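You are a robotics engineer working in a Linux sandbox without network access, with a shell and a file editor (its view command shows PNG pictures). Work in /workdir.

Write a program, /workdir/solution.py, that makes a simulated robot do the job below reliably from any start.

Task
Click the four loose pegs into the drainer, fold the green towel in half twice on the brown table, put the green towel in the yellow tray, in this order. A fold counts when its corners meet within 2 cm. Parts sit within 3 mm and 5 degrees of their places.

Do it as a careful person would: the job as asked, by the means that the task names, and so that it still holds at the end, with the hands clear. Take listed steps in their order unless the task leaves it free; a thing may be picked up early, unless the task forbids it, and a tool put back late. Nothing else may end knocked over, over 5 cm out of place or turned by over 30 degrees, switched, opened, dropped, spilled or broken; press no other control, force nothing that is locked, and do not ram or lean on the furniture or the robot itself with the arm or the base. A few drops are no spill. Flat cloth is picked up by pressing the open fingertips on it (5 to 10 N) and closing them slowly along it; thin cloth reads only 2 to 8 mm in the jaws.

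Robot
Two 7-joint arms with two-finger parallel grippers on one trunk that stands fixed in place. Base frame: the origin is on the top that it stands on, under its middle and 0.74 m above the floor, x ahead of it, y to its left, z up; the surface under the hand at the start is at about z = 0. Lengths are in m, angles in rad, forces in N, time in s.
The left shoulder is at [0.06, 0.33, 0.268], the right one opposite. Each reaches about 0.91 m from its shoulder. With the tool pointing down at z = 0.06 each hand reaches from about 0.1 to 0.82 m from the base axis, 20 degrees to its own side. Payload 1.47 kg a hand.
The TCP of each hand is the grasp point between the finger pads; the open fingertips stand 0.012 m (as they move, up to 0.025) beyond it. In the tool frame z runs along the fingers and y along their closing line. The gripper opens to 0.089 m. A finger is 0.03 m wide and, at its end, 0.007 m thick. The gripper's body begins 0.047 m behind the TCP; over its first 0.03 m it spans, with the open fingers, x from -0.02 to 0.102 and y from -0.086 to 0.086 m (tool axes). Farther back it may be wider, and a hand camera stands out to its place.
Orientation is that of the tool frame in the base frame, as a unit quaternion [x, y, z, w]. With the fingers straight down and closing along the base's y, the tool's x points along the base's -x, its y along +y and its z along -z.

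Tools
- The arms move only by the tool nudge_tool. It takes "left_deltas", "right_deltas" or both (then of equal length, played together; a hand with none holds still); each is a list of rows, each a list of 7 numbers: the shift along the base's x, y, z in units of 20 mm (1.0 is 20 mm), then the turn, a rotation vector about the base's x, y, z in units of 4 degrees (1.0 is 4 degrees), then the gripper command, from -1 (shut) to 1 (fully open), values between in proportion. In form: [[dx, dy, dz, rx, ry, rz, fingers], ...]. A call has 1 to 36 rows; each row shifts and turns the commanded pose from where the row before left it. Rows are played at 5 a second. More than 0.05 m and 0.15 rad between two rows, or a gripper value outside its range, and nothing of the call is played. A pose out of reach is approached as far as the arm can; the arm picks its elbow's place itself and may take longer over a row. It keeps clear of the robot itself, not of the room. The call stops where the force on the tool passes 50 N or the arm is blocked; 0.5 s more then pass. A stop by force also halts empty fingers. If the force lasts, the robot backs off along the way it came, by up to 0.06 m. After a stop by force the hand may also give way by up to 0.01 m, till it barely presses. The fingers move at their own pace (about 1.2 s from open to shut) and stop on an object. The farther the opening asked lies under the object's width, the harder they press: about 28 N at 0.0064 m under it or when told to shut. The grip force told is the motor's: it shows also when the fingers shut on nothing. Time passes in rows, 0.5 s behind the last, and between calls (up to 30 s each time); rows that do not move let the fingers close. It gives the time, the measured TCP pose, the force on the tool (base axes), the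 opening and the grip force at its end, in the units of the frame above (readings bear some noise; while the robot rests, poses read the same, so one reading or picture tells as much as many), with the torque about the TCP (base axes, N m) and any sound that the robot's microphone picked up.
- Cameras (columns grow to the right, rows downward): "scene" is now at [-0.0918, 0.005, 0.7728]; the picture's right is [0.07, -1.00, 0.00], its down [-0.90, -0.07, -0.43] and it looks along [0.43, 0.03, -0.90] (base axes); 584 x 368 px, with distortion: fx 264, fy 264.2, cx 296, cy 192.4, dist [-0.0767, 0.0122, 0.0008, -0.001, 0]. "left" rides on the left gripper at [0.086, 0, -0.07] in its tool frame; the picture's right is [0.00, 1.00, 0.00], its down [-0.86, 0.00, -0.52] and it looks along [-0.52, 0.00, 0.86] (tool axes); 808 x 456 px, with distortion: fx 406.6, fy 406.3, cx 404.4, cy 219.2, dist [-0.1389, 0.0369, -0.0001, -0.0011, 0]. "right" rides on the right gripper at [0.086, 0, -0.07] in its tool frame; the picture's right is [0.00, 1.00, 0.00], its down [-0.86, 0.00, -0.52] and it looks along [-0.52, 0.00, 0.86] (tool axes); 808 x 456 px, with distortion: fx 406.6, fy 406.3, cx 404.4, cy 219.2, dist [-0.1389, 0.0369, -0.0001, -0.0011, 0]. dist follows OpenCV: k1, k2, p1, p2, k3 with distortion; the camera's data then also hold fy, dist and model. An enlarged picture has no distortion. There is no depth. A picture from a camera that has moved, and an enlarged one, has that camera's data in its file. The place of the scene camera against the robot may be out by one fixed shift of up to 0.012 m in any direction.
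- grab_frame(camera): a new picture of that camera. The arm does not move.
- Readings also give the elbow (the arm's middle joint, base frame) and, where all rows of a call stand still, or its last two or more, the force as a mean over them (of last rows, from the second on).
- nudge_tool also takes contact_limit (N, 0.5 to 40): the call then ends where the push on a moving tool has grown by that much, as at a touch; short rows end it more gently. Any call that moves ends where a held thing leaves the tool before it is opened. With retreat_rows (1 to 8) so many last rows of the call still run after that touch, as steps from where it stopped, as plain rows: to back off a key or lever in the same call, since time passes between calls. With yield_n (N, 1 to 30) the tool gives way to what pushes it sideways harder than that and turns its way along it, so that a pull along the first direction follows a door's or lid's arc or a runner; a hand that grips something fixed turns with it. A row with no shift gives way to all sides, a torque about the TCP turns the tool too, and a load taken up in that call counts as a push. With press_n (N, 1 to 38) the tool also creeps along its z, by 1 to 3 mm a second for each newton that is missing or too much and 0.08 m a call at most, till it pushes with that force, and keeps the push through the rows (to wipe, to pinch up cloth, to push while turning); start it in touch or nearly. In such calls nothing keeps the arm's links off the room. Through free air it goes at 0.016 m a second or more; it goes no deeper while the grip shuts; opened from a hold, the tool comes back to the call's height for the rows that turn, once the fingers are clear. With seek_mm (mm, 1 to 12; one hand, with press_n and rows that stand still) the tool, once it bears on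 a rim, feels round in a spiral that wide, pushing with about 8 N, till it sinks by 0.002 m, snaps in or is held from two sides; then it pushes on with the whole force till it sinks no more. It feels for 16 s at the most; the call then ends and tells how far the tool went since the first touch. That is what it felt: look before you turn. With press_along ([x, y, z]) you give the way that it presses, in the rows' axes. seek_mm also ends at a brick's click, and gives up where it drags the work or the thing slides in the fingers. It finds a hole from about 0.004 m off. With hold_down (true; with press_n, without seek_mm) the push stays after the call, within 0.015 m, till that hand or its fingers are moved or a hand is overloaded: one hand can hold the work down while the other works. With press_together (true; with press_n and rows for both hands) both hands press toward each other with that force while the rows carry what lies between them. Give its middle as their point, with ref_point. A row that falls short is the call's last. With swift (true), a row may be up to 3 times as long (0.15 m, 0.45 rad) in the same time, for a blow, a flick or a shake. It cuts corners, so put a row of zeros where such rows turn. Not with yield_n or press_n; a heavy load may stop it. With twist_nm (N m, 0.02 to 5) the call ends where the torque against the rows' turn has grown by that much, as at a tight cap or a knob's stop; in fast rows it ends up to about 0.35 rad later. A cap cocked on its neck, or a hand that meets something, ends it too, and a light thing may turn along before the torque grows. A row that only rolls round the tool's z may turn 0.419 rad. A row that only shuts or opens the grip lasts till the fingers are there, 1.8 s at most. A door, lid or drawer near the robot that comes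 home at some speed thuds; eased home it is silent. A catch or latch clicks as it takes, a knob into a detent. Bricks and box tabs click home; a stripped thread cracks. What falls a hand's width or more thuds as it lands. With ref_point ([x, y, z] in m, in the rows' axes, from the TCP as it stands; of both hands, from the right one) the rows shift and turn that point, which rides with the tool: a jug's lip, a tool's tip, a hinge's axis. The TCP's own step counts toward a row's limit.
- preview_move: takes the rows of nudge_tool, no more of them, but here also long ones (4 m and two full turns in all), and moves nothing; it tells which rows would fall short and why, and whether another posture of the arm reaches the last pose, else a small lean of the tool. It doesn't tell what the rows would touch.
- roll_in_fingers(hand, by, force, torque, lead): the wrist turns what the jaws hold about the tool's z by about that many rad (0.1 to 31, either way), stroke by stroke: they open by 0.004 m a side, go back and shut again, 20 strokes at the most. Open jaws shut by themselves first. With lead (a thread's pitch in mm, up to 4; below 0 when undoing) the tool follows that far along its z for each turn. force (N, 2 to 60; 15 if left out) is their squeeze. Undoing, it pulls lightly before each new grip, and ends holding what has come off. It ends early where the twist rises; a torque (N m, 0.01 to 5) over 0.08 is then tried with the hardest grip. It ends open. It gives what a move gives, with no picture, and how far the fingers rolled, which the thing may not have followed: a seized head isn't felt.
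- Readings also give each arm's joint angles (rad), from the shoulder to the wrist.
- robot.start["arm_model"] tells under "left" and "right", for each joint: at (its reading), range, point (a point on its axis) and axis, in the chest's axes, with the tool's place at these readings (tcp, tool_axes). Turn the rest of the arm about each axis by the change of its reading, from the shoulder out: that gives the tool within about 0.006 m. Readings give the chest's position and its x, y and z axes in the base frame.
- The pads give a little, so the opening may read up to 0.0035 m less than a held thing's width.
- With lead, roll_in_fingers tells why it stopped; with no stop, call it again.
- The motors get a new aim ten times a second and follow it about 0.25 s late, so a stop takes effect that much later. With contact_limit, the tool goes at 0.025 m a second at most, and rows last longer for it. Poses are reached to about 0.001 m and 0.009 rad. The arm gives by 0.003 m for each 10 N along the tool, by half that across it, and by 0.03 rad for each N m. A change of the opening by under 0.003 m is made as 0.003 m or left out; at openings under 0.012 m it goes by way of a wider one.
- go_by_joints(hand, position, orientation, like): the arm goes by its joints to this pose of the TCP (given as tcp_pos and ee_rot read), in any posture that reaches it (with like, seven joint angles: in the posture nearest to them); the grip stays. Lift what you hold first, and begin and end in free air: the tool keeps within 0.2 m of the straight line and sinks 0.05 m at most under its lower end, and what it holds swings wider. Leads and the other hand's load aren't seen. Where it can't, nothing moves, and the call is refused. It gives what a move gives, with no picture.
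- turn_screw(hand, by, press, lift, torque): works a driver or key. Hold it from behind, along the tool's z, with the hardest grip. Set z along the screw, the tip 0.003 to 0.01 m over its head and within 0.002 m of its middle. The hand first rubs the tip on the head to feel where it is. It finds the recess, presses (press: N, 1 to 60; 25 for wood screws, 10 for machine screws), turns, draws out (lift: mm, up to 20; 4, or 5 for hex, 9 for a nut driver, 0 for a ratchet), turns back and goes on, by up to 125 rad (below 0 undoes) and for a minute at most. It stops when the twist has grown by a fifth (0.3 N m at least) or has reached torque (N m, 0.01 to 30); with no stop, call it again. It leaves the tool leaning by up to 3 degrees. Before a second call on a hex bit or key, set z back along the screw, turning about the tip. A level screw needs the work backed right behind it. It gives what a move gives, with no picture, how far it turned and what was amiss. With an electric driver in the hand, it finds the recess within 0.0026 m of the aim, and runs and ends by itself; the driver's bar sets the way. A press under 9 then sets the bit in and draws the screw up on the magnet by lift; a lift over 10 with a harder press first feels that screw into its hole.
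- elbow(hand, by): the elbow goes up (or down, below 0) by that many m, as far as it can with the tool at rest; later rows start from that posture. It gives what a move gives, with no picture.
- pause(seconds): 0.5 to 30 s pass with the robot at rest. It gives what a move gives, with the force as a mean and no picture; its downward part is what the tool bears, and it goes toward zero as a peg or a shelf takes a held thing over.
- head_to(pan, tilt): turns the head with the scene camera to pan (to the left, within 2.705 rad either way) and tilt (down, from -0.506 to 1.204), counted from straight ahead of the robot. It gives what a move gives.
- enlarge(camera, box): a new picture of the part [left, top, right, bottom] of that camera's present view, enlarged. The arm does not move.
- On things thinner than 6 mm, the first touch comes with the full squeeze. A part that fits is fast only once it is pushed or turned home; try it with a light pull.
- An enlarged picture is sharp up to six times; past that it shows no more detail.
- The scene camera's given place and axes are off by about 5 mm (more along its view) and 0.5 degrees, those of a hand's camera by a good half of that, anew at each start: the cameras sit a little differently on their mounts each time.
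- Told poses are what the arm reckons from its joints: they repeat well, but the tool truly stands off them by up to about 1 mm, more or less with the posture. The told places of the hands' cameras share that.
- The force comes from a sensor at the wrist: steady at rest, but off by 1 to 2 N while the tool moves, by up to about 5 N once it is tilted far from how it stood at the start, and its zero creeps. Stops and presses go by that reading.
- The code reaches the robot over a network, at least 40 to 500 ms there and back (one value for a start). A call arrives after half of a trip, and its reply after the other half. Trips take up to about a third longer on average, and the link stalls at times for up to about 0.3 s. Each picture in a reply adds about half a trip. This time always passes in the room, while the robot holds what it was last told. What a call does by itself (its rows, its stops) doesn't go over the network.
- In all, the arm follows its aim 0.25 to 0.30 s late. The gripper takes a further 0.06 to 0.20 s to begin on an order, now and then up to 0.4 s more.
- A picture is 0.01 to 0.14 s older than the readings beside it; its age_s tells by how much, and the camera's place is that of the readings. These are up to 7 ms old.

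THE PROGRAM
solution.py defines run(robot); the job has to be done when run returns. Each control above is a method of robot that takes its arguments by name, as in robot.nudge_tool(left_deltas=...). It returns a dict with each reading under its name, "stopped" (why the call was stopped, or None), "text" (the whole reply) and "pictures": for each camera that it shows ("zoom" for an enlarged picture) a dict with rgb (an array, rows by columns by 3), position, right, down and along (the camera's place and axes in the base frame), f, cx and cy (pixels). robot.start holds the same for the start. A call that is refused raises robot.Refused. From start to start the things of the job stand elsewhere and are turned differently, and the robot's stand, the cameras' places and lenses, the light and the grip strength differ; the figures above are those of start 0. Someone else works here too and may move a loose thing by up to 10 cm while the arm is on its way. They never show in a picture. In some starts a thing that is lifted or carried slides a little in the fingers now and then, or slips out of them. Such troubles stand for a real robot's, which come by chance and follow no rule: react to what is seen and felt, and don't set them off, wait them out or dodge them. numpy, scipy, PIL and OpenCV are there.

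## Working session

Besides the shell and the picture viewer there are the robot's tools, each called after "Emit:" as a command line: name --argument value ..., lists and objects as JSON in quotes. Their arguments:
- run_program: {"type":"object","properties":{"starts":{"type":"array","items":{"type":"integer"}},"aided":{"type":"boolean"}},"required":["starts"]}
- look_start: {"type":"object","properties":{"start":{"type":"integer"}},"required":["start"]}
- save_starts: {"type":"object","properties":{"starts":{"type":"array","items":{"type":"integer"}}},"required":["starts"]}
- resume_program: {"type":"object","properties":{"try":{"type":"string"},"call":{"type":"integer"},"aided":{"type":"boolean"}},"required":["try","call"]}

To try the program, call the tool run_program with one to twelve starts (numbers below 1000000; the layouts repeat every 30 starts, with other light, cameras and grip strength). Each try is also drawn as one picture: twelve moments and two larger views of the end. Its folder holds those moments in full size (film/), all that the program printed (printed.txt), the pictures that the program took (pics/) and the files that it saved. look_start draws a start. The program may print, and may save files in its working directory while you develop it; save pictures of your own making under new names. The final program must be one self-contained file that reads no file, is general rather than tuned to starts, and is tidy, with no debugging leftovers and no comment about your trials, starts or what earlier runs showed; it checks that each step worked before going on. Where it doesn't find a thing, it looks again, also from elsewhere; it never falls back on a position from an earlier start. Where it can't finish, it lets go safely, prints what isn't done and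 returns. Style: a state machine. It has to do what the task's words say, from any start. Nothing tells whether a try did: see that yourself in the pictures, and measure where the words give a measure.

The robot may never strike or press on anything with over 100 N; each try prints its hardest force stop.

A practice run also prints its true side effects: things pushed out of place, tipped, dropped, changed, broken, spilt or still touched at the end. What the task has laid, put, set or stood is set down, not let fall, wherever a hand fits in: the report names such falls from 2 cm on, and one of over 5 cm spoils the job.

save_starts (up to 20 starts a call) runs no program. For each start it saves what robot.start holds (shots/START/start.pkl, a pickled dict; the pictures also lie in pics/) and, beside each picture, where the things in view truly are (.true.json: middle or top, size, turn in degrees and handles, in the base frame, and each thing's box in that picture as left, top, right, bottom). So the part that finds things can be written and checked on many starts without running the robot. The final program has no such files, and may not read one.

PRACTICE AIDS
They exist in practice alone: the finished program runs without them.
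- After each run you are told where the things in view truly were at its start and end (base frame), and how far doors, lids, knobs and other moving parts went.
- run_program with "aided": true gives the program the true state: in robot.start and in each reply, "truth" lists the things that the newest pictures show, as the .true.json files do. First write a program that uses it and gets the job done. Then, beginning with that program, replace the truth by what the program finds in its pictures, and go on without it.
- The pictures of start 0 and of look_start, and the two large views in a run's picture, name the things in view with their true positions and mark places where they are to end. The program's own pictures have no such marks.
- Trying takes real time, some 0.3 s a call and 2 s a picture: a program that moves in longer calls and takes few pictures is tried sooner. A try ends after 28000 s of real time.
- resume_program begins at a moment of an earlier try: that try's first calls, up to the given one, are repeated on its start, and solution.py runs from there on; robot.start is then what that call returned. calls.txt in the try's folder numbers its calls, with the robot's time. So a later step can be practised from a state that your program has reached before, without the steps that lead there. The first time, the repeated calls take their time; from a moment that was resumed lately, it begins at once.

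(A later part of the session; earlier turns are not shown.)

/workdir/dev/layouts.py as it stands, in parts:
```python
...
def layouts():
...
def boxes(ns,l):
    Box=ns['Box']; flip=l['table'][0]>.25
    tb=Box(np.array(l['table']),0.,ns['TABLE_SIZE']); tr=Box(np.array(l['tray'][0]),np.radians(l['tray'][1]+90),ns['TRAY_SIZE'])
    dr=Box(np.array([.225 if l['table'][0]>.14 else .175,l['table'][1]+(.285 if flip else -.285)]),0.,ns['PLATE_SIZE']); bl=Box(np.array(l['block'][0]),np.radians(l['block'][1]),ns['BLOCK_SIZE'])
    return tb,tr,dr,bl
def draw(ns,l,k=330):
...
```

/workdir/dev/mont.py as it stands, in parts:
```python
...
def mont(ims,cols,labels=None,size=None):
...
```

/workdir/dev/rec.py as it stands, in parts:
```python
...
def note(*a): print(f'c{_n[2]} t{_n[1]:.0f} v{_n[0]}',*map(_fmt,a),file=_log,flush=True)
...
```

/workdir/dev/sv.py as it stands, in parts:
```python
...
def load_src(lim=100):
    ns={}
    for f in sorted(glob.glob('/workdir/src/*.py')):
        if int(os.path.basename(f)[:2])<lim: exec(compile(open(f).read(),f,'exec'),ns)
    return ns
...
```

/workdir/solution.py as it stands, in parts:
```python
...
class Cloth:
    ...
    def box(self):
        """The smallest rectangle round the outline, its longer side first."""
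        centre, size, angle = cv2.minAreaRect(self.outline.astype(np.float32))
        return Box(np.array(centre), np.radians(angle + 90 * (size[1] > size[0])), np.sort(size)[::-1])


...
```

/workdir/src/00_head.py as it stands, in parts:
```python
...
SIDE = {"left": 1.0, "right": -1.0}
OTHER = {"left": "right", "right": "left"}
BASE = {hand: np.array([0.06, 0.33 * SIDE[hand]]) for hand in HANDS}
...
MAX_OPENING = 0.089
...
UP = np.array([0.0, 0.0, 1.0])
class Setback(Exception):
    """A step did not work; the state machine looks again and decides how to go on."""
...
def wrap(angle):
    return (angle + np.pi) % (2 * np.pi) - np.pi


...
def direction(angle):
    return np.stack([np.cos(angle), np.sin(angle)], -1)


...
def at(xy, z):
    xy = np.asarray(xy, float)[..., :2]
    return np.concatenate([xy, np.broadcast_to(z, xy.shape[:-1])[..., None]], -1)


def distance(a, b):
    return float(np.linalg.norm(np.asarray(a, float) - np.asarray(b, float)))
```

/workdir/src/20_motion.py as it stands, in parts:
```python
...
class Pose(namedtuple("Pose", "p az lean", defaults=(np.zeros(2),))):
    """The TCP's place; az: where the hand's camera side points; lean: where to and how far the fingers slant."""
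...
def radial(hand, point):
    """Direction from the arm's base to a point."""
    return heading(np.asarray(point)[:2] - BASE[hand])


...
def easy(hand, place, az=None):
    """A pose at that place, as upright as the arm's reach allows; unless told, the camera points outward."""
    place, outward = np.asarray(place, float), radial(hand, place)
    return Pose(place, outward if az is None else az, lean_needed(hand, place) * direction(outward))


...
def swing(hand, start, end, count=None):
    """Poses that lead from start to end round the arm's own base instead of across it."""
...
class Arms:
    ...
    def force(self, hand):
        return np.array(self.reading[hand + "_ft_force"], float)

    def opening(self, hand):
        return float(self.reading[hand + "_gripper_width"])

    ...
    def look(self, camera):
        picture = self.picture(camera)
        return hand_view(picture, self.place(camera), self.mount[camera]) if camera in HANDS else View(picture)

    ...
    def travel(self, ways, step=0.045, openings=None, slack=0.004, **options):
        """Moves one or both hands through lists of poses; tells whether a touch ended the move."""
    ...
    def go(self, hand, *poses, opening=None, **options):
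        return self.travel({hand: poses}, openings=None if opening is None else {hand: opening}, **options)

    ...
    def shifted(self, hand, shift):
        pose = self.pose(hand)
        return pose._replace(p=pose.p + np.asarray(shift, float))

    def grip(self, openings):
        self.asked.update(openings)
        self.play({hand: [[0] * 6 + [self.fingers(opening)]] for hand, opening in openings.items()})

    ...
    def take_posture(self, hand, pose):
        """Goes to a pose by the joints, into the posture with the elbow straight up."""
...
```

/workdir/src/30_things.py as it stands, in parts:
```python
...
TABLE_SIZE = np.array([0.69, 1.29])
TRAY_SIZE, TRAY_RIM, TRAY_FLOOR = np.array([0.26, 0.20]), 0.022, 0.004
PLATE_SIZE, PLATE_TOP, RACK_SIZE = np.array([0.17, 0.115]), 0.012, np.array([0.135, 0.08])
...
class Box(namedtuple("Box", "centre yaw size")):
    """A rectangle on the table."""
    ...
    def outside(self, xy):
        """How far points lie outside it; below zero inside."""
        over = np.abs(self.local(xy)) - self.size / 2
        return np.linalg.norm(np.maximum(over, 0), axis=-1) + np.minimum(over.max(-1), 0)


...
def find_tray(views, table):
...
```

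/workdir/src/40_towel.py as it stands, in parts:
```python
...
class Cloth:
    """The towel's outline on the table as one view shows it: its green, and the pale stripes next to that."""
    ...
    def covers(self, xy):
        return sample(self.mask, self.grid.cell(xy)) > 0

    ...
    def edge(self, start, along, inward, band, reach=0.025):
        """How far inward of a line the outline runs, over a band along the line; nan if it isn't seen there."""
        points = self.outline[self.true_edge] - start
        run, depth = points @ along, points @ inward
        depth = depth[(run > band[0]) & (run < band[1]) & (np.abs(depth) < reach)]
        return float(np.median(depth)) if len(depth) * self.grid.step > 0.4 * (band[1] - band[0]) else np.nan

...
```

```bash
cd /workdir; cat src/30_things.py
```

```text
# ---------------------------------------------------------------- finding the rigid things
TABLE_SIZE = np.array([0.69, 1.29])
TRAY_SIZE, TRAY_RIM, TRAY_FLOOR = np.array([0.26, 0.20]), 0.022, 0.004
PLATE_SIZE, PLATE_TOP, RACK_SIZE = np.array([0.17, 0.115]), 0.012, np.array([0.135, 0.08])
SOCKETS = np.array([(x, y) for x in (-0.056, 0.0, 0.056) for y in (-0.0288, 0.0288)])
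SOCKET_RIM, SOCKET_RADIUS = 0.0315, 0.0095
BLOCK_SIZE, BLOCK_TOP = np.array([0.09, 0.09]), 0.02
SLOTS = np.array(list(itertools.product((-0.025, 0.025), repeat=2)))
PEG_LENGTH, PEG_STUB, COLLAR_RADIUS = 0.095, 0.014, 0.009
ROOM = ((-0.15, -0.95), (0.72, 0.95))


class Box(namedtuple("Box", "centre yaw size")):
    """A rectangle on the table."""

    def place(self, local):
        return self.centre + np.asarray(local) @ np.array([direction(self.yaw), across(direction(self.yaw))])

    def local(self, xy):
        return (np.asarray(xy)[..., :2] - self.centre) @ np.array([direction(self.yaw), across(direction(self.yaw))]).T

    def outside(self, xy):
        """How far points lie outside it; below zero inside."""
        over = np.abs(self.local(xy)) - self.size / 2
        return np.linalg.norm(np.maximum(over, 0), axis=-1) + np.minimum(over.max(-1), 0)


def placed(poses, points, tangents):
    """An outline given in a thing's own axes, at each of many poses (x, y, yaw)."""
    turns = Rotation.from_rotvec(poses[:, 2:] * UP).as_matrix().transpose(0, 2, 1)
    return points @ turns + at(poses[:, None, :2], 0.0), tangents @ turns


def box_outline(size, z, count):
    shares = np.linspace(-0.42, 0.42, count)
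    ways = [(side * np.eye(2)[k], np.eye(2)[1 - k]) for k in (0, 1) for side in (-0.5, 0.5)]
    return (np.array([at((out + share * way) * size, z) for out, way in ways for share in shares]),
            np.array([at(way, 0.0) for _, way in ways for _ in shares]))


def ring_outline(radius, z, count=12):
    spokes = direction(np.arange(count) * 2 * np.pi / count)
    return at(radius * spokes, z), at(across(spokes), 0.0)


def joined(outlines):
    return tuple(np.concatenate(part, -2) for part in zip(*outlines))


def outline_score(views, outline):
    return lambda poses: np.mean([view.edge_match(*placed(poses, *outline)).mean(-1) for view in views], 0)


def blueness(view):
    red, green, blue = view.colours
    return np.clip(((blue - (red + green) / 2) / (blue + red + 25) - 0.15) / 0.2, 0, 1)


def yellowness(view):
    red, green, blue = view.colours
    hue = (green - blue) / (np.abs(red - blue) + 5)
    return np.clip((hue - 0.6) / 0.1, 0, 1) * (hue < 1.15) * np.clip((green - blue - 45) / 30, 0, 1)


def evidence(views, measure, grid, z):
    return np.max([view.sample(measure(view), grid.level(z)) for view in views], 0)


def best_match(values, grid, pattern, yaws):
    """The pose (x, y, yaw) at which a pattern, a function of a thing's own x and y, best matches a map."""
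    reach = Grid((-0.2, -0.2), (0.2, 0.2), grid.step)
    found = []
    for yaw in yaws:
        kernel = pattern(Box(reach.xy.mean((0, 1)), yaw, None).local(reach.xy)).astype(np.float32)
        scores = cv2.filter2D(values, -1, kernel / kernel[kernel > 0].sum(), borderType=cv2.BORDER_CONSTANT)
        _, score, _, cell = cv2.minMaxLoc(scores)
        found.append((score, *grid.place(cell), yaw))
    return np.array(max(found)[1:]), max(found)[0]


def woodness(view):
    red, green, blue = view.colours
    return ((red > 1.15 * green) & (green > 1.05 * blue) & (red > 60)).astype(np.float32)


def find_table(views):
    """The table's outline: edges with wood on their inner side."""
    outline, within = box_outline(TABLE_SIZE, 0.0, 40), box_outline(TABLE_SIZE - 0.03, 0.0, 40)
    centre = np.zeros(3)
    for axis, low, high in ((1, -0.45, 0.45), (0, 0.0, 0.38), (1, -0.45, 0.45)):
        trials = np.tile(centre, (int((high - low) / 0.0015), 1))
        trials[:, axis] = np.linspace(low, high, len(trials))
        centre = trials[np.argmax(sum((view.edge_match(*placed(trials, *outline))
                                       * view.sample(woodness(view), placed(trials, *within)[0])).mean(-1)
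                                      for view in views))]
    return Box(centre[:2], 0.0, TABLE_SIZE)


def find_tray(views, table):
    grid = Grid(*ROOM, 0.005)
    yellow = evidence(views, yellowness, grid, 0.012) * (table.outside(grid.xy) < 0.02)

    def pattern(xy):
        outside = Box(np.zeros(2), 0.0, TRAY_SIZE).outside(xy)
        return (outside < 0) - 1.0 * ((outside > 0.005) & (outside < 0.03))

    pose, score = best_match(yellow, grid, pattern, np.radians(np.arange(0, 180, 4)))
    if score < 0.4:
        return None
    pose, _ = climb(outline_score(views, box_outline(TRAY_SIZE, TRAY_RIM, 12)), pose, (0.002, 0.002, 0.02), 2, 3)
    return Box(pose[:2], pose[2], TRAY_SIZE)


def socket_outline(middle=(0.0, 0.0)):
    points, tangents = joined([ring_outline(SOCKET_RADIUS, SOCKET_RIM), ring_outline(0.0052, SOCKET_RIM - 0.0015, 8),
                               ring_outline(SOCKET_RADIUS, PLATE_TOP, 8)])
    return points + at(middle, 0.0), tangents


def find_drainer(views, table):
    grid = Grid(*ROOM, 0.0025)
    blue = evidence(views, blueness, grid, 0.022) * (table.outside(grid.xy) < 0)

    def pattern(xy):
        nearest = np.linalg.norm(xy[..., None, :] - SOCKETS, axis=-1).min(-1)
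        return (nearest < 0.008) - 0.3 * ((nearest > 0.022) & (nearest < 0.03))

    pose, score = best_match(blue, grid, pattern, np.radians(np.arange(0, 180, 5)))
    if score < 0.3:
        return None
    return max((fit_drainer(views, Box(pose[:2] + step * direction(pose[2]), pose[2], PLATE_SIZE))
                for step in np.unique(SOCKETS[:, 0])), key=lambda found: found[1])[0]


def fit_drainer(views, near):
    """The drainer where it lies within a few mm of near, and how well it shows."""
    outline = joined([box_outline(PLATE_SIZE, PLATE_TOP, 16)] + [socket_outline(middle) for middle in SOCKETS])
    pose, score = climb(outline_score(views, outline), (*near.centre, near.yaw), (0.0015, 0.0015, 0.02), 3, 3)
    return Box(pose[:2], pose[2], PLATE_SIZE), score


def fit_socket(view, near):
    """The middle of an empty socket that lies within a few mm of near, and how well it shows."""
    score = outline_score([view], socket_outline())
    return climb(lambda xy: score(at(xy, 0.0)), near, (0.0006, 0.0006), 3, 8)


def peg_match(view, feet, axes=UP):
    """How well the view shows pegs with their collars' undersides at feet and their shafts along axes."""
    feet, axes = (part[..., None, :] for part in np.broadcast_arrays(feet, axes))
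    side = unit(np.cross(axes, view.position - feet))
    front = np.cross(side, axes)

    def arc(height, radius, half, count):
        angles = np.radians(np.linspace(-half, half, count))[:, None]
        return (feet + height * axes + radius * (np.cos(angles) * front + np.sin(angles) * side),
                np.cos(angles) * side - np.sin(angles) * front)

    heights = np.linspace(0.018, 0.088, 7)[:, None]
    shaft = [(feet + heights * axes + sign * (0.0066 - 0.009 * heights) * side, axes + 0 * heights) for sign in (-1, 1)]
    parts = shaft + [arc(PEG_LENGTH - 0.001, -0.0056, 105, 8), arc(0.004, COLLAR_RADIUS, 100, 6),
                     arc(0.0, COLLAR_RADIUS, 60, 4)]
    return view.edge_match(*joined(parts)).mean(-1)


def fit_peg(views, near, z, reach=0.004):
    """The place of an upright peg with its collar at height z, within reach of near, and how well it shows."""
    return climb(lambda xy: np.mean([peg_match(view, at(xy, z)) for view in views], 0), near,
                 (0.0008, 0.0008), 3, int(reach / 0.0008))


def find_block(view, table, drainer):
    """The peg block, the pegs in it (the clearest first) and how well it shows; bright peg tops lead to it."""
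    grid = Grid(*ROOM, 0.0015)
    top = view.sample(np.log(view.colours[2] + 20), grid.level(BLOCK_TOP + PEG_LENGTH), np.nan)
    spots = np.nan_to_num(cv2.GaussianBlur(top, (0, 0), 2) - cv2.GaussianBlur(top, (0, 0), 4.5))
    spots *= (table.outside(grid.xy) < 0) & (drainer.outside(grid.xy) > 0.01)
    leads = sorted((fit_peg([view], xy, BLOCK_TOP, 0.003) for xy in grid.place(peaks(spots, 5, 60))),
                   key=lambda lead: -lead[1])[:8]
    if not leads:
        return None, [], 0.0
    rim = outline_score([view], box_outline(BLOCK_SIZE, BLOCK_TOP, 10))
    hole, hole_run = ring_outline(0.0058, 0.0)

    def slots(poses):
        places = placed(poses, at(SLOTS, BLOCK_TOP), at(SLOTS, 0.0))[0]
        return peg_match(view, places), view.edge_match(places[..., None, :] + hole, hole_run).mean(-1)

    def score(poses):
        return 0.4 * rim(poses) + 0.6 * np.maximum(*slots(poses)).mean(-1)

    yaws = np.radians(np.arange(0, 360, 2.0))
    trials = np.concatenate([at(xy - np.linalg.norm(SLOTS[0]) * direction(yaws + np.pi / 4), yaws) for xy, _ in leads])
    pose, quality = climb(score, trials[score(trials).argmax()], (0.001, 0.001, 0.02), 3)
    block = Box(pose[:2], pose[2], BLOCK_SIZE)
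    filled, empty = (part[0] for part in slots(pose[None]))
    return block, [block.place(SLOTS[k]) for k in np.argsort(-filled) if filled[k] > max(empty[k], 0.15)], quality


def socket_freeness(views, middle):
    """From 0 to 1: how much of a socket's blue rim, which a peg's collar would cover, the best view shows."""
    rim = ring_outline(0.0055, SOCKET_RIM)[0] + at(middle, 0.0)
    return max(view.sample(blueness(view), rim).mean() for view in views)
```

```bash
cd /workdir; cat dev/t_plan.py dev/layouts.py dev/t_hem.py dev/sv.py dev/build.py dev/res.py dev/b.sh dev/tr.py dev/vw.py dev/lst.py; cd dev; python t_plan.py; grep -v "^$" ../runs/048*/log.txt | cut -c1-260 | tail -32
```

```text
from layouts import *; from mont import *
import time
ns=load_src(); ns['note']=lambda *a:None; L=layouts(); ims=[];lab=[]
class R: start={'left_grasp_force':0,'right_grasp_force':0,'left_gripper_width':0,'right_gripper_width':0}
for s,l in L.items():
    w=ns['Folder'](R()); w.table,w.tray,w.drainer,w.block=boxes(ns,l); goal=[]; w.slide_tray=goal.append; im,px=draw(ns,l,220); t=time.time()
    try: w.make_room()
    except ns['Setback'] as e: print(s,e); continue
    q=np.array([(1,1),(1,-1),(-1,-1),(-1,1)])/2
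    for b in [ns['Box'](np.array([w.far-.11,w.mid]),0.,ns['PATCH'])]+[w.tray._replace(centre=g) for g in goal]: cv2.polylines(im,[np.array([px(p) for p in b.place(b.size*q)])],True,(0,0,0),1)
    ims.append(im); lab.append(f'{s} mid {w.mid:.2f} {time.time()-t:.1f}s')
cv2.imwrite('/workdir/view/a.png',mont(ims,5,lab))
from sv import *
import numpy as np
def layouts():
    L={}
    for s in range(30):
        T=truth(s)
        try: T=truth(s,pickle.load(open(f'/workdir/runs/014_start{s}/survey.pkl','rb'))['truth'])
        except Exception: pass
        tb=get(T,'brown table','top'); tr=get(T,'yellow tray') or get(T,'yellow tray','top'); bl=get(T,'peg block'); pg=get(T,'drainer peg'); tw=get(T,'green towel')
        L[s]=dict(table=tb[0]['top'][:2] if tb else None,tray=((tr[0].get('centre') or tr[0]['top'])[:2],tr[0]['yaw']) if tr else None,block=(bl[0]['centre'][:2],bl[0]['yaw']) if bl else (np.mean([p['centre'][:2] for p in pg],0).tolist(),pg[0]['yaw']) if pg else None,towel=tw[0]['corners'] if tw else None)
    return L
if __name__=='__main__':
    for s,l in layouts().items():
        if any(v is None for v in l.values()): print(s,[k for k,v in l.items() if v is None])
def boxes(ns,l):
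    Box=ns['Box']; flip=l['table'][0]>.25
    tb=Box(np.array(l['table']),0.,ns['TABLE_SIZE']); tr=Box(np.array(l['tray'][0]),np.radians(l['tray'][1]+90),ns['TRAY_SIZE'])
    dr=Box(np.array([.225 if l['table'][0]>.14 else .175,l['table'][1]+(.285 if flip else -.285)]),0.,ns['PLATE_SIZE']); bl=Box(np.array(l['block'][0]),np.radians(l['block'][1]),ns['BLOCK_SIZE'])
    return tb,tr,dr,bl
def draw(ns,l,k=330):
    import cv2
    im=np.full((int(.8*k),int(1.45*k),3),255,np.uint8); px=lambda p:(int((.725-p[1])*k),int((.7-p[0])*k))
    for b,c in zip(boxes(ns,l),((170,200,230),(0,210,230),(120,60,30),(60,140,220))):
        cv2.fillPoly(im,[np.array([px(p) for p in b.place(b.size/2*np.array([(1,1),(1,-1),(-1,-1),(-1,1)]))])],c)
    for h in ns['HANDS']:
        cv2.circle(im,px(ns['BASE'][h]),int(.063*k),(90,90,90),-1); cv2.circle(im,px(ns['BASE'][h]),int(.21*k),(150,150,150),1); cv2.circle(im,px(ns['BASE'][h]),int(.68*k),(0,0,255),1)
    cv2.rectangle(im,px((.075,.04)),px((-.075,-.04)),(60,60,60),-1)
    cv2.polylines(im,[np.array([px(p) for p in l['towel']])],True,(0,160,0),2)
    return im,px
# t_hem.py RUNPATTERN: hem ridges on all stored towel views, against the truth
from sv import *; from mont import *
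ns=load_src(50); globals().update({k:ns[k] for k in('Cloth','direction','across','distance')}); ims=[];lab=[]; n=[0,0]
for d in sorted(glob.glob(f'/workdir/runs/{sys.argv[1]}*')):
    m=[l for l in open(d+'/log.txt') if 'state take_corner' in l or 'state size_up' in l]
    if not m: continue
    for k,r in recs(os.path.basename(d)).items():
        own=[np.array(t['own_corners']) for t in r['truth'] or [] if 'own_corners' in t]
        if k<=int(m[0].split()[2][1:]) or not own or (r['cam']=='scene' and not r['zoom']): continue
        own=own[0]; v=view_of(ns,r)
        c=Cloth(v,(.1,-.45),(.56,.55)) if r['zoom'] else Cloth(v,r['tcp'][r['cam']][:2]-.13,r['tcp'][r['cam']][:2]+.13,.001)
        for co in c.corners():
            h=c.hem_ridge(co)
            if not h: continue
            t=direction(h.az); al=across(t)*np.sign(across(t)@(h.xy-co.tip)); tip=h.xy-.052*al-.016*t
            e=own[:,:2]-tip; j=np.linalg.norm(e,axis=1).argmin(); ok=np.linalg.norm(e[j])<(.016 if r['zoom'] else .009); n[int(ok)]+=1
            if not ok or len(sys.argv)>2:
                g=ns['Grid'](h.xy-.09,h.xy+.09,.0008); im=ns['sample'](v.rgb,v.project(g.level(.002)))[:,:,::-1].copy(); P=lambda p:tuple(int(x) for x in g.cell(p[:2]))
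                for p in own: cv2.circle(im,P(p),3,(0,0,255),-1)
                cv2.line(im,P(h.xy-.015*t),P(h.xy+.015*t),(255,0,255),2); cv2.circle(im,P(tip),3,(255,0,0),-1)
                ims.append(im); lab.append(f"{d[-3:]}:{k} {r['cam'][0]} #{j} {e[j]@al*1000:.0f},{e[j]@t*1000:.0f} z{own[j,2]*1000:.0f}")
print('bad,good',n); cv2.imwrite('/workdir/view/a.png',mont(ims[:40],8,lab))
import pickle,glob,json,sys,os
sys.path.insert(0,'/workdir/dev')
def load_src(lim=100):
    ns={}
    for f in sorted(glob.glob('/workdir/src/*.py')):
        if int(os.path.basename(f)[:2])<lim: exec(compile(open(f).read(),f,'exec'),ns)
    return ns
def surveys(pat='014'):
    out={}
    for d in glob.glob(f'/workdir/runs/{pat}_start*'):
        if os.path.exists(d+'/survey.pkl'): out[int(d.split('start')[-1])]=pickle.load(open(d+'/survey.pkl','rb'))
    return dict(sorted(out.items()))
def views(ns,sv):
    import numpy as np
    V={}
    for h in ns['HANDS']:
        m=ns['find_mount'](ns['View'](sv[h+'_open']))
        if m is None: print('no mount',h); m=np.zeros(6)
        for k in ('_open','_shut'): V[h+k]=ns['hand_view'](sv[h+k],np.array(sv['reading'][h+'_tcp_pos']),m)
    V['scene']=ns['View'](sv['scene']); return V
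def truth(s,extra=()):
    out=[]
    for f in glob.glob(f'/workdir/shots/{s}/pics/*.true.json'):
        d=json.load(open(f)); out+=d if isinstance(d,list) else d.get('things',[])
    out+=list(extra); u={}
    for t in out: u[t['name']+str(t.get('centre'))]=t
    return list(u.values())
def get(T,name,key='centre'): return [t for t in T if t['name']==name and key in t]
def rundir(pat):
    return sorted(glob.glob('/workdir/runs/'+pat+('' if 'start' in pat else '*')))[-1]
def recs(pat):
    import cv2
    out={}
    with open(rundir(pat)+'/views.pkl','rb') as f:
        while True:
            try: r=pickle.load(f)
            except EOFError: break
            r['pic']['rgb']=cv2.imdecode(r['pic']['rgb'],1); out[r['n']]=r
    return out
def view_of(ns,r):
    return ns['hand_view'](r['pic'],r['tcp'][r['cam']],r['mount']) if r['cam']!='scene' and not r['zoom'] else ns['View'](r['pic'])
import glob,sys,os
# build.py [extra files...] : concatenates src/*.py (+ extras) into solution.py ; --only N keeps files with prefix < N
args=sys.argv[1:]; lim=100; out='/workdir/solution.py'
if args and args[0]=='--only': lim=int(args[1]); args=args[2:]
if args and args[0]=='--out': out=args[1]; args=args[2:]
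fs=[f for f in sorted(glob.glob('/workdir/src/*.py')) if int(os.path.basename(f)[:2])<lim]+args
open(out,'w').write('\n\n'.join(open(f).read().rstrip('\n')+'\n' for f in fs))
# res.py RUN_startS:STATE[:k] ... : appends the job's states to solution.py (picked by the robot's time); prints the calls to resume from
import sys,pickle,base64,re
R={}
for a in sys.argv[1:]:
    run,state,*k=a.split(':'); S=[]
    with open(f'/workdir/runs/{run}/states.pkl','rb') as f:
        while True:
            try: S.append(pickle.load(f))
            except EOFError: break
    s=[s for s in S if s['state']==state][int(k[0]) if k else -1]
    t=[int(m[1]) for l in open(f'/workdir/runs/{run}/log.txt') for m in [re.match(rf'c{s["call"]} t(\d+) ',l)] if m][-1]
    R[t]=base64.b64encode(pickle.dumps(s)); print(run,'call',s['call'],'t',t)
open('/workdir/solution.py','a').write(f'\nRESUME={R!r}\n')
#!/bin/bash
# b.sh XFILE RESUMES... : experiment build
cd /workdir; x=$1; shift; python dev/build.py dev/rec.py dev/x_cloth.py dev/x_line.py dev/x_end.py dev/$x.py && python dev/res.py "$@" && python -m py_compile solution.py
# tr.py RUN : compact log; true corners as offsets (mm) when they are gathered
import re,glob,sys,numpy as np,itertools
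def spread(C): return max(np.linalg.norm(a-b) for a,b in itertools.combinations(C,2))
a=lambda v:'('+' '.join(f'{x:.0f}' for x in v)+')'
for f in sorted(glob.glob(f'/workdir/runs/{sys.argv[1]}*/log.txt')):
    print(f.split('/')[-2]); on=len(sys.argv)<3
    for l in open(f):
        p=l.split()
        if len(p)>4 and p[3]=='state' and len(sys.argv)>2: on=p[4] in sys.argv[2:]
        if not on: continue
        if len(p)>4 and p[3]=='TRUTH':
            C=np.array(eval(p[4]))*1000
            if spread(C)<90: print(' ',p[2],'  T4',*(a(c-[*C[:,:2].mean(0),0]) for c in C),f'3D {spread(C):.0f} xy {spread(C[:,:2]):.0f} top {float(p[8])*1000:.0f} at',a(C.mean(0)[:2]))
            elif np.linalg.norm(C[0]-C[1])<90: print(' ',p[2],'  T2 0-1',a(C[0]-C[1]),'3-2',a(C[3]-C[2]),'z',a(C[:,2]),'at',a(C[0,:2]),a(C[3,:2]))
            else: print(' ',p[2],'  T',*(a(c) for c in C))
        else: print(' ',(l.strip() if len(p)>3 and p[3]=='state' else ' '.join(p[2:]))[:170])
# vw.py cols width run:n,n,n run:n ...  -> view/a.png  (true corners marked when known)
from sv import *; from mont import *
ns=load_src(); ims=[];lab=[]; w=int(sys.argv[2])
for a in sys.argv[3:]:
    run,ns_=a.split(':'); R=recs(run); idx=[]
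    for n in ns_.split(','): idx+=list(range(int(n.split('-')[0]),int(n.split('-')[-1])+1))
    for n in idx:
        if n in R:
            im=R[n]['pic']['rgb'][:,:,::-1].copy(); k=w/im.shape[1]; im=cv2.resize(im,(w,int(k*im.shape[0])),interpolation=cv2.INTER_AREA)
            for t in R[n].get('truth') or []:
                if 'own_corners' in t:
                    for i,p in enumerate(view_of(ns,R[n]).project(np.array(t['own_corners']))*k):
                        if abs(p).max()<3000: p=tuple(int(v) for v in p); cv2.circle(im,p,3,(0,0,255),-1); cv2.putText(im,str(i),(p[0]+4,p[1]),0,.45,(255,255,255),1)
            ims.append(im); lab.append(f"{run.split('start')[-1]}:{n} {R[n]['cam']}")
cv2.imwrite('/workdir/view/a.png',mont(ims,int(sys.argv[1]),lab))
# lst.py RUN STATE OFFSET: view numbers OFFSET after each entry of a state
import sys,glob,re,os
out=[]
for d in sorted(glob.glob(f'/workdir/runs/{sys.argv[1]}*')):
    v=[int(m[1])+int(sys.argv[3]) for l in open(d+'/log.txt') for m in [re.match(rf'c\d+ t\d+ v(\d+) state {sys.argv[2]}',l)] if m]
    if v: out.append(os.path.basename(d)+':'+','.join(map(str,v[:int(sys.argv[4]) if len(sys.argv)>4 else 9])))
print(' '.join(out))
c242 t402 v1 state fold_once 4
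c243 t402 v2   TRUTH [[0.178,-0.178,0.013],[0.44,-0.18,0.001],[0.44,0.197,0.001],[0.172,0.177,0.02]] open 0.98 top 0.02 tcp ([0.3601,0.3805,0.2599] [0.3594,-0.3798,0.2603])
c243 t402 v2 box ([0.3121,0.0081] 1.602 [0.3806,0.2777]) 0.1021
c245 t407 v3 sides [-0.1321,0.1345]
c247 t411 v4 sides [-0.1387,0.1267]
c252 t424 v4 gentle (0.0073 0.0056)
c254 t427 v4 nipped (([0.3055,0.1781,0.0267] 0.0023) ([0.3119,-0.1672,0.0276] 0.0023))
c255 t430 v4 rim 0.236 ([0.332,0.34] 3.062 [0.26,0.2])
c258 t440 v4 state fold_twice 79
c260 t444 v5   TRUTH [[0.413,-0.114,0.001],[0.42,-0.11,0.002],[0.416,0.253,0.028],[0.415,0.248,0.021]] open 0.5 top 0.033 tcp ([0.36,0.3805,0.2597] [0.3604,-0.3804,0.2597])
c262 t447 v6 over 0.013
c265 t451 v7   TRUTH [[0.413,-0.114,0.001],[0.42,-0.11,0.002],[0.416,0.253,0.028],[0.415,0.248,0.021]] open 0.5 top 0.033 tcp ([0.3658,0.2772,0.0407] [0.3605,-0.3799,0.2596])
c267 t453 v8   TRUTH [[0.413,-0.114,0.001],[0.42,-0.11,0.002],[0.416,0.253,0.028],[0.415,0.248,0.021]] open 0.5 top 0.033 tcp ([0.3644,0.247,0.0402] [0.3605,-0.3799,0.2596])
c269 t458 v8 w 0.0026
c270 t458 v9   TRUTH [[0.413,-0.114,0.001],[0.42,-0.11,0.002],[0.411,0.245,0.045],[0.411,0.247,0.033]] open 0.49 top 0.045 tcp ([0.3661,0.2528,0.0453] [0.3605,-0.3799,0.2596])
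c272 t463 v10   TRUTH [[0.412,-0.11,0.001],[0.419,-0.106,0.002],[0.41,0.072,0.18],[0.407,0.084,0.175]] open 0.3 top 0.18 tcp ([0.3648,0.0723,0.188] [0.3605,-0.3799,0.2596])
c274 t468 v11   TRUTH [[0.412,-0.114,0.001],[0.417,-0.111,0.002],[0.412,-0.101,0.029],[0.409,-0.093,0.026]] open 0.24 top 0.029 tcp ([0.3662,-0.1069,0.035] [0.3605,-0.3799,0.2596])
c276 t471 v12   TRUTH [[0.412,-0.114,0.001],[0.417,-0.111,0.002],[0.408,-0.14,0.017],[0.408,-0.119,0.035]] open 0.26 top 0.035 tcp ([0.3665,-0.1158,0.0409] [0.3605,-0.3799,0.2596])
c279 t476 v13   TRUTH [[0.412,-0.114,0.001],[0.417,-0.111,0.002],[0.409,-0.143,0.001],[0.409,-0.134,0.021]] open 0.27 top 0.021 tcp ([0.3666,-0.0717,0.1391] [0.3604,-0.3797,0.2597])
c279 t476 v13 state carry 179
c283 t482 v15   TRUTH [[0.412,-0.114,0.001],[0.417,-0.111,0.002],[0.409,-0.143,0.001],[0.409,-0.134,0.021]] open 0.27 top 0.021 tcp ([0.3606,0.3799,0.2594] [0.3603,-0.38,0.2597])
c283 t482 v15 box ([0.3575,-0.0344] 1.527 [0.2001,0.1506]) 0.02841
c290 t499 v16 pinched left (0.036 0.05 6 1) (0.0257 0.0092 4.3 0.004) [0.3603,0.0262,0.0281] w 0.004
c292 t503 v17   TRUTH [[0.422,-0.065,0.086],[0.412,-0.066,0.079],[0.408,-0.084,0.071],[0.406,-0.1,0.096]] open 0.06 top 0.269 tcp ([0.3563,-0.0721,0.2697] [0.3603,-0.38,0.2597])
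c295 t516 v18   TRUTH [[0.394,0.405,0.005],[0.413,0.383,0.005],[0.429,0.386,0.005],[0.409,0.391,0.021]] open 0.24 top 0.046 tcp ([0.2608,0.3459,0.0405] [0.3603,-0.38,0.2597])
c299 t525 v19   TRUTH [[0.394,0.405,0.005],[0.413,0.383,0.005],[0.43,0.386,0.005],[0.41,0.391,0.021]] open 0.26 top 0.039 tcp ([0.332,0.3405,0.2198] [0.3603,-0.38,0.2597])
c299 t525 v19 state tidy_up 322
```

```bash
cd /workdir; cat > src/58_room.py <<'EOF'
# ---------------------------------------------------------------- the job: room for the towel
CLEAR_Z = 0.19                      # at this height the fingers clear the drainer's pegs
PATCH = np.array([0.28, 0.45])      # the free table that the towel needs
TRAY_ASIDE = 0.33                   # from the patch's middle to the tray's, while the towel is folded
HAND_ROOM = 0.125                   # from the tray's middle, for a hand that leans over the tray
RIM_GRIP_Z, RIM_OPENING = 0.036, 0.026
MAST = Box(np.zeros(2), 0.0, np.array([0.15, 0.08]))


def spread_over(box):
    return box.place(box.size * np.array(list(itertools.product(np.linspace(-0.5, 0.5, 13), repeat=2))))


def tray_way(start, goal):
    """The tray's places from start to goal; it turns while it is farthest from the arms' bases."""
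    bend = (goal.centre[0], start.centre[1]) if goal.centre[0] > start.centre[0] else (start.centre[0], goal.centre[1])
    turn = wrap(2 * (goal.yaw - start.yaw)) / 2
    corners = np.array([start.centre, bend, goal.centre])
    turns = (0, 0, turn) if goal.centre[0] > start.centre[0] else (0, turn, turn)
    return [Box(np.array([np.interp(leg, range(3), part) for part in corners.T]),
                start.yaw + np.interp(leg, range(3), turns), TRAY_SIZE) for leg in np.linspace(0, 2, 7)]


class RoomMaker(Worker):
    """Chooses a free patch of table for the towel; slides the tray next to it and, later, back."""

    def __init__(self, robot):
        super().__init__(robot)
        self.far = self.mid = self.tray_home = self.tray_aside = None

    def spot(self, ahead, left, z):
        """A place counted from the middle of the patch's far edge."""
        return np.array([self.far + ahead, self.mid + left, z])

    def park(self, *hands):
        """Takes empty hands up and out of the head's view of the patch."""
        arms = self.arms
        rests = {hand: easy(hand, (0.36, SIDE[hand] * max(SIDE[hand] * self.mid + 0.38, 0.22), 0.26), 0.0) for hand in hands}
        ways = {hand: self.route(hand, rest) for hand, rest in rests.items() if distance(arms.place(hand), rest.p) > 0.01}
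        if ways:
            arms.travel(ways)
        for hand in hands:
            if abs(arms.reading[hand + "_joint angles"][2]) > 0.5:
                note("posture", hand, arms.reading[hand + "_joint angles"])
                arms.take_posture(hand, rests[hand])

    def route(self, hand, goal):
        """A way over everything that stands on the table, to a pose or, if that is low, to above it."""
        start, end = (pose if pose.p[2] > CLEAR_Z else easy(hand, at(pose.p, CLEAR_Z), pose.az)
                      for pose in (self.arms.pose(hand), goal))
        return [start] + swing(hand, start, end, 4)

    @property
    def tray_hand(self):
        return "left" if self.tray.centre[1] > self.drainer.centre[1] else "right"

    def has_room(self, points):
        """Whether parts of a low hand may be there: clear of the drainer's pegs and of walls behind the table."""
        return (self.drainer._replace(size=RACK_SIZE).outside(points).min() > 0 and points[:, 0].max() < 0.59
                and np.abs(points[:, 1] - self.table.centre[1]).max() < TABLE_SIZE[1] / 2 + 0.05)

    def choose_patch(self):
        side, front = SIDE[self.tray_hand], self.table.centre[0] + TABLE_SIZE[0] / 2
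        self.far = min(front - 0.025, 0.46)
        table_end = side * self.table.centre[1] + TABLE_SIZE[1] / 2
        fixed = np.concatenate([spread_over(box) for box in (self.drainer, self.block)])
        plans = []
        for mid in np.arange(-0.33, 0.335, 0.005):
            patch = Box(np.array([self.far - 0.11, mid]), 0.0, PATCH)
            tray = Box(np.array([min(front - 0.115, 0.35), mid + side * TRAY_ASIDE]), 0.0, TRAY_SIZE)
            if (side * (mid - self.drainer.centre[1]) > 0 and patch.outside(fixed).min() > 0
                    and self.table.outside(spread_over(tray)).max() < 0.035
                    and side * tray.centre[1] + HAND_ROOM < max(table_end, 0.52)):
                elbow_room = min(patch.outside(spread_over(self.drainer)).min(), 0.02)
                plans.append((abs(mid) + 0.3 * distance(tray.centre, self.tray.centre) - 3 * elbow_room, mid, tray))
        if not plans:
            raise Setback("there is no room for the towel")
        _, self.mid, self.tray_aside = min(plans, key=lambda plan: plan[0])
        note("plan", self.far, self.mid, "tray", tuple(self.tray), "->", self.tray_aside.centre)

    def look_at_tray(self):
        """Finds the tray afresh with the hand's camera; gives the view."""
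        hand = self.tray_hand
        for outward in (0.08, 0.14):
            place = self.tray.centre + outward * direction(radial(hand, self.tray.centre))
            place[1] = np.clip(place[1], *(self.table.centre[1] + np.array([-0.55, 0.55])))
            self.arms.go(hand, *self.route(hand, easy(hand, at(place, 0.33))), opening=MAX_OPENING)
            view = self.arms.look(hand)
            tray = find_tray([view], self.table)
            if tray:
                self.tray = tray
                return view
        raise Setback("the tray is no longer where it was")

    def rim_grip(self, way, towel):
        """The hand's poses along the tray's way, holding the rim where the towel is not in the way."""
        hand, grips = self.tray_hand, []
        for axis, sign, share, turn in itertools.product((0, 1), (-1, 1), (-0.25, 0.0, 0.25), (-1, 1)):
            poses = [Pose(at(tray.place((TRAY_SIZE - 0.004) * np.roll((sign / 2, share), axis)), RIM_GRIP_Z),
                          tray.yaw + (axis + turn) * np.pi / 2) for tray in way]
            reaches = [distance(pose.p[:2], BASE[hand]) for pose in poses]
            twist = max(abs(wrap(pose.az - radial(hand, pose.p))) for pose in poses)
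            ends = [Box(pose.p[:2], pose.az, None).place([(0.105, 0.0), (0.0, 0.07), (0.0, -0.07)]) for pose in poses]
            if 0.225 < min(reaches) and max(reaches) < 0.66 and twist < 2.1 and self.has_room(np.concatenate(ends)):
                xy = poses[0].p[:2]
                free = np.linalg.norm(towel.outline - xy, axis=1).min() * (-1 if towel.covers(xy) else 1)
                grips.append((min(free, 0.04) - 0.01 * abs(share) - 0.002 * twist, poses))
        if not grips:
            raise Setback("the tray's rim cannot be reached")
        return max(grips, key=lambda grip: grip[0])[1]

    def slide_tray(self, goal):
        """Takes the tray by its rim and slides it to the goal, unless it stands there."""
        arms, hand = self.arms, self.tray_hand
        for _ in range(3):
            view = self.look_at_tray()
            self.tray_home = self.tray_home or self.tray
            note("tray now", self.tray.centre - goal.centre, wrap(2 * (self.tray.yaw - goal.yaw)) / 2)
            if distance(self.tray.centre, goal.centre) < 0.012 and abs(np.sin(self.tray.yaw - goal.yaw)) < 0.05:
                return
            towel = Cloth(view, self.tray.centre - 0.24, self.tray.centre + 0.24, 0.002, z=0.012)
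            first, *way = self.rim_grip(tray_way(self.tray, goal), towel)
            arms.go(hand, easy(hand, at(first.p, 0.15), first.az), first._replace(p=at(first.p, 0.06)), opening=RIM_OPENING)
            if not arms.go(hand, first, contact_limit=5):
                arms.grip({hand: 0.0})
                note("rim", first.p, first.az, arms.opening(hand), arms.force(hand))
                if 0.0005 < arms.opening(hand) < 0.008:
                    arms.go(hand, *(pose._replace(p=pose.p + 0.001 * UP) for pose in way), step=0.012)
                    self.tray = goal
                arms.grip({hand: RIM_OPENING})
            arms.go(hand, arms.shifted(hand, 0.1 * UP), step=0.03)
        raise Setback("the tray did not follow")

    def make_room(self):
        self.choose_patch()
        self.park(OTHER[self.tray_hand])
        self.slide_tray(self.tray_aside)
        return self.size_up
EOF
cat > dev/t_plan.py <<'EOF'
from layouts import *; from mont import *
ns=load_src(60); ns['note']=lambda *a:None; L=layouts(); ims=[];lab=[]
class R: start={'left_grasp_force':0,'right_grasp_force':0,'left_gripper_width':0,'right_gripper_width':0}
class T: outline=np.array([[9.,9]]); covers=lambda s,x:False
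for s,l in L.items():
    w=ns['RoomMaker'](R()); w.table,w.tray,w.drainer,w.block=boxes(ns,l); im,px=draw(ns,l,220)
    try: w.choose_patch(); way=ns['tray_way'](w.tray,w.tray_aside); g=w.rim_grip(way,T()); w.rim_grip(ns['tray_way'](w.tray_aside,w.tray),T())
    except ns['Setback'] as e: print(s,e); continue
    q=np.array([(1,1),(1,-1),(-1,-1),(-1,1)])/2
    for b in [ns['Box'](np.array([w.far-.11,w.mid]),0.,ns['PATCH']),w.tray_aside]: cv2.polylines(im,[np.array([px(p) for p in b.place(b.size*q)])],True,(0,0,0),1)
    cv2.polylines(im,[np.array([px(p.p) for p in g])],False,(255,0,255),1)
    cl=min(t.outside(ns['BASE'][w.tray_hand])-.063 for t in way); cb=min(t.outside(ns['spread_over'](w.block)).min() for t in way)
    ims.append(im); lab.append(f'{s} mid {w.mid:.2f} b{cl*1000:.0f} k{cb*1000:.0f}')
cv2.imwrite('/workdir/view/a.png',mont(ims,5,lab))
EOF
cd dev; python t_plan.py
```

```text
(no output)
```

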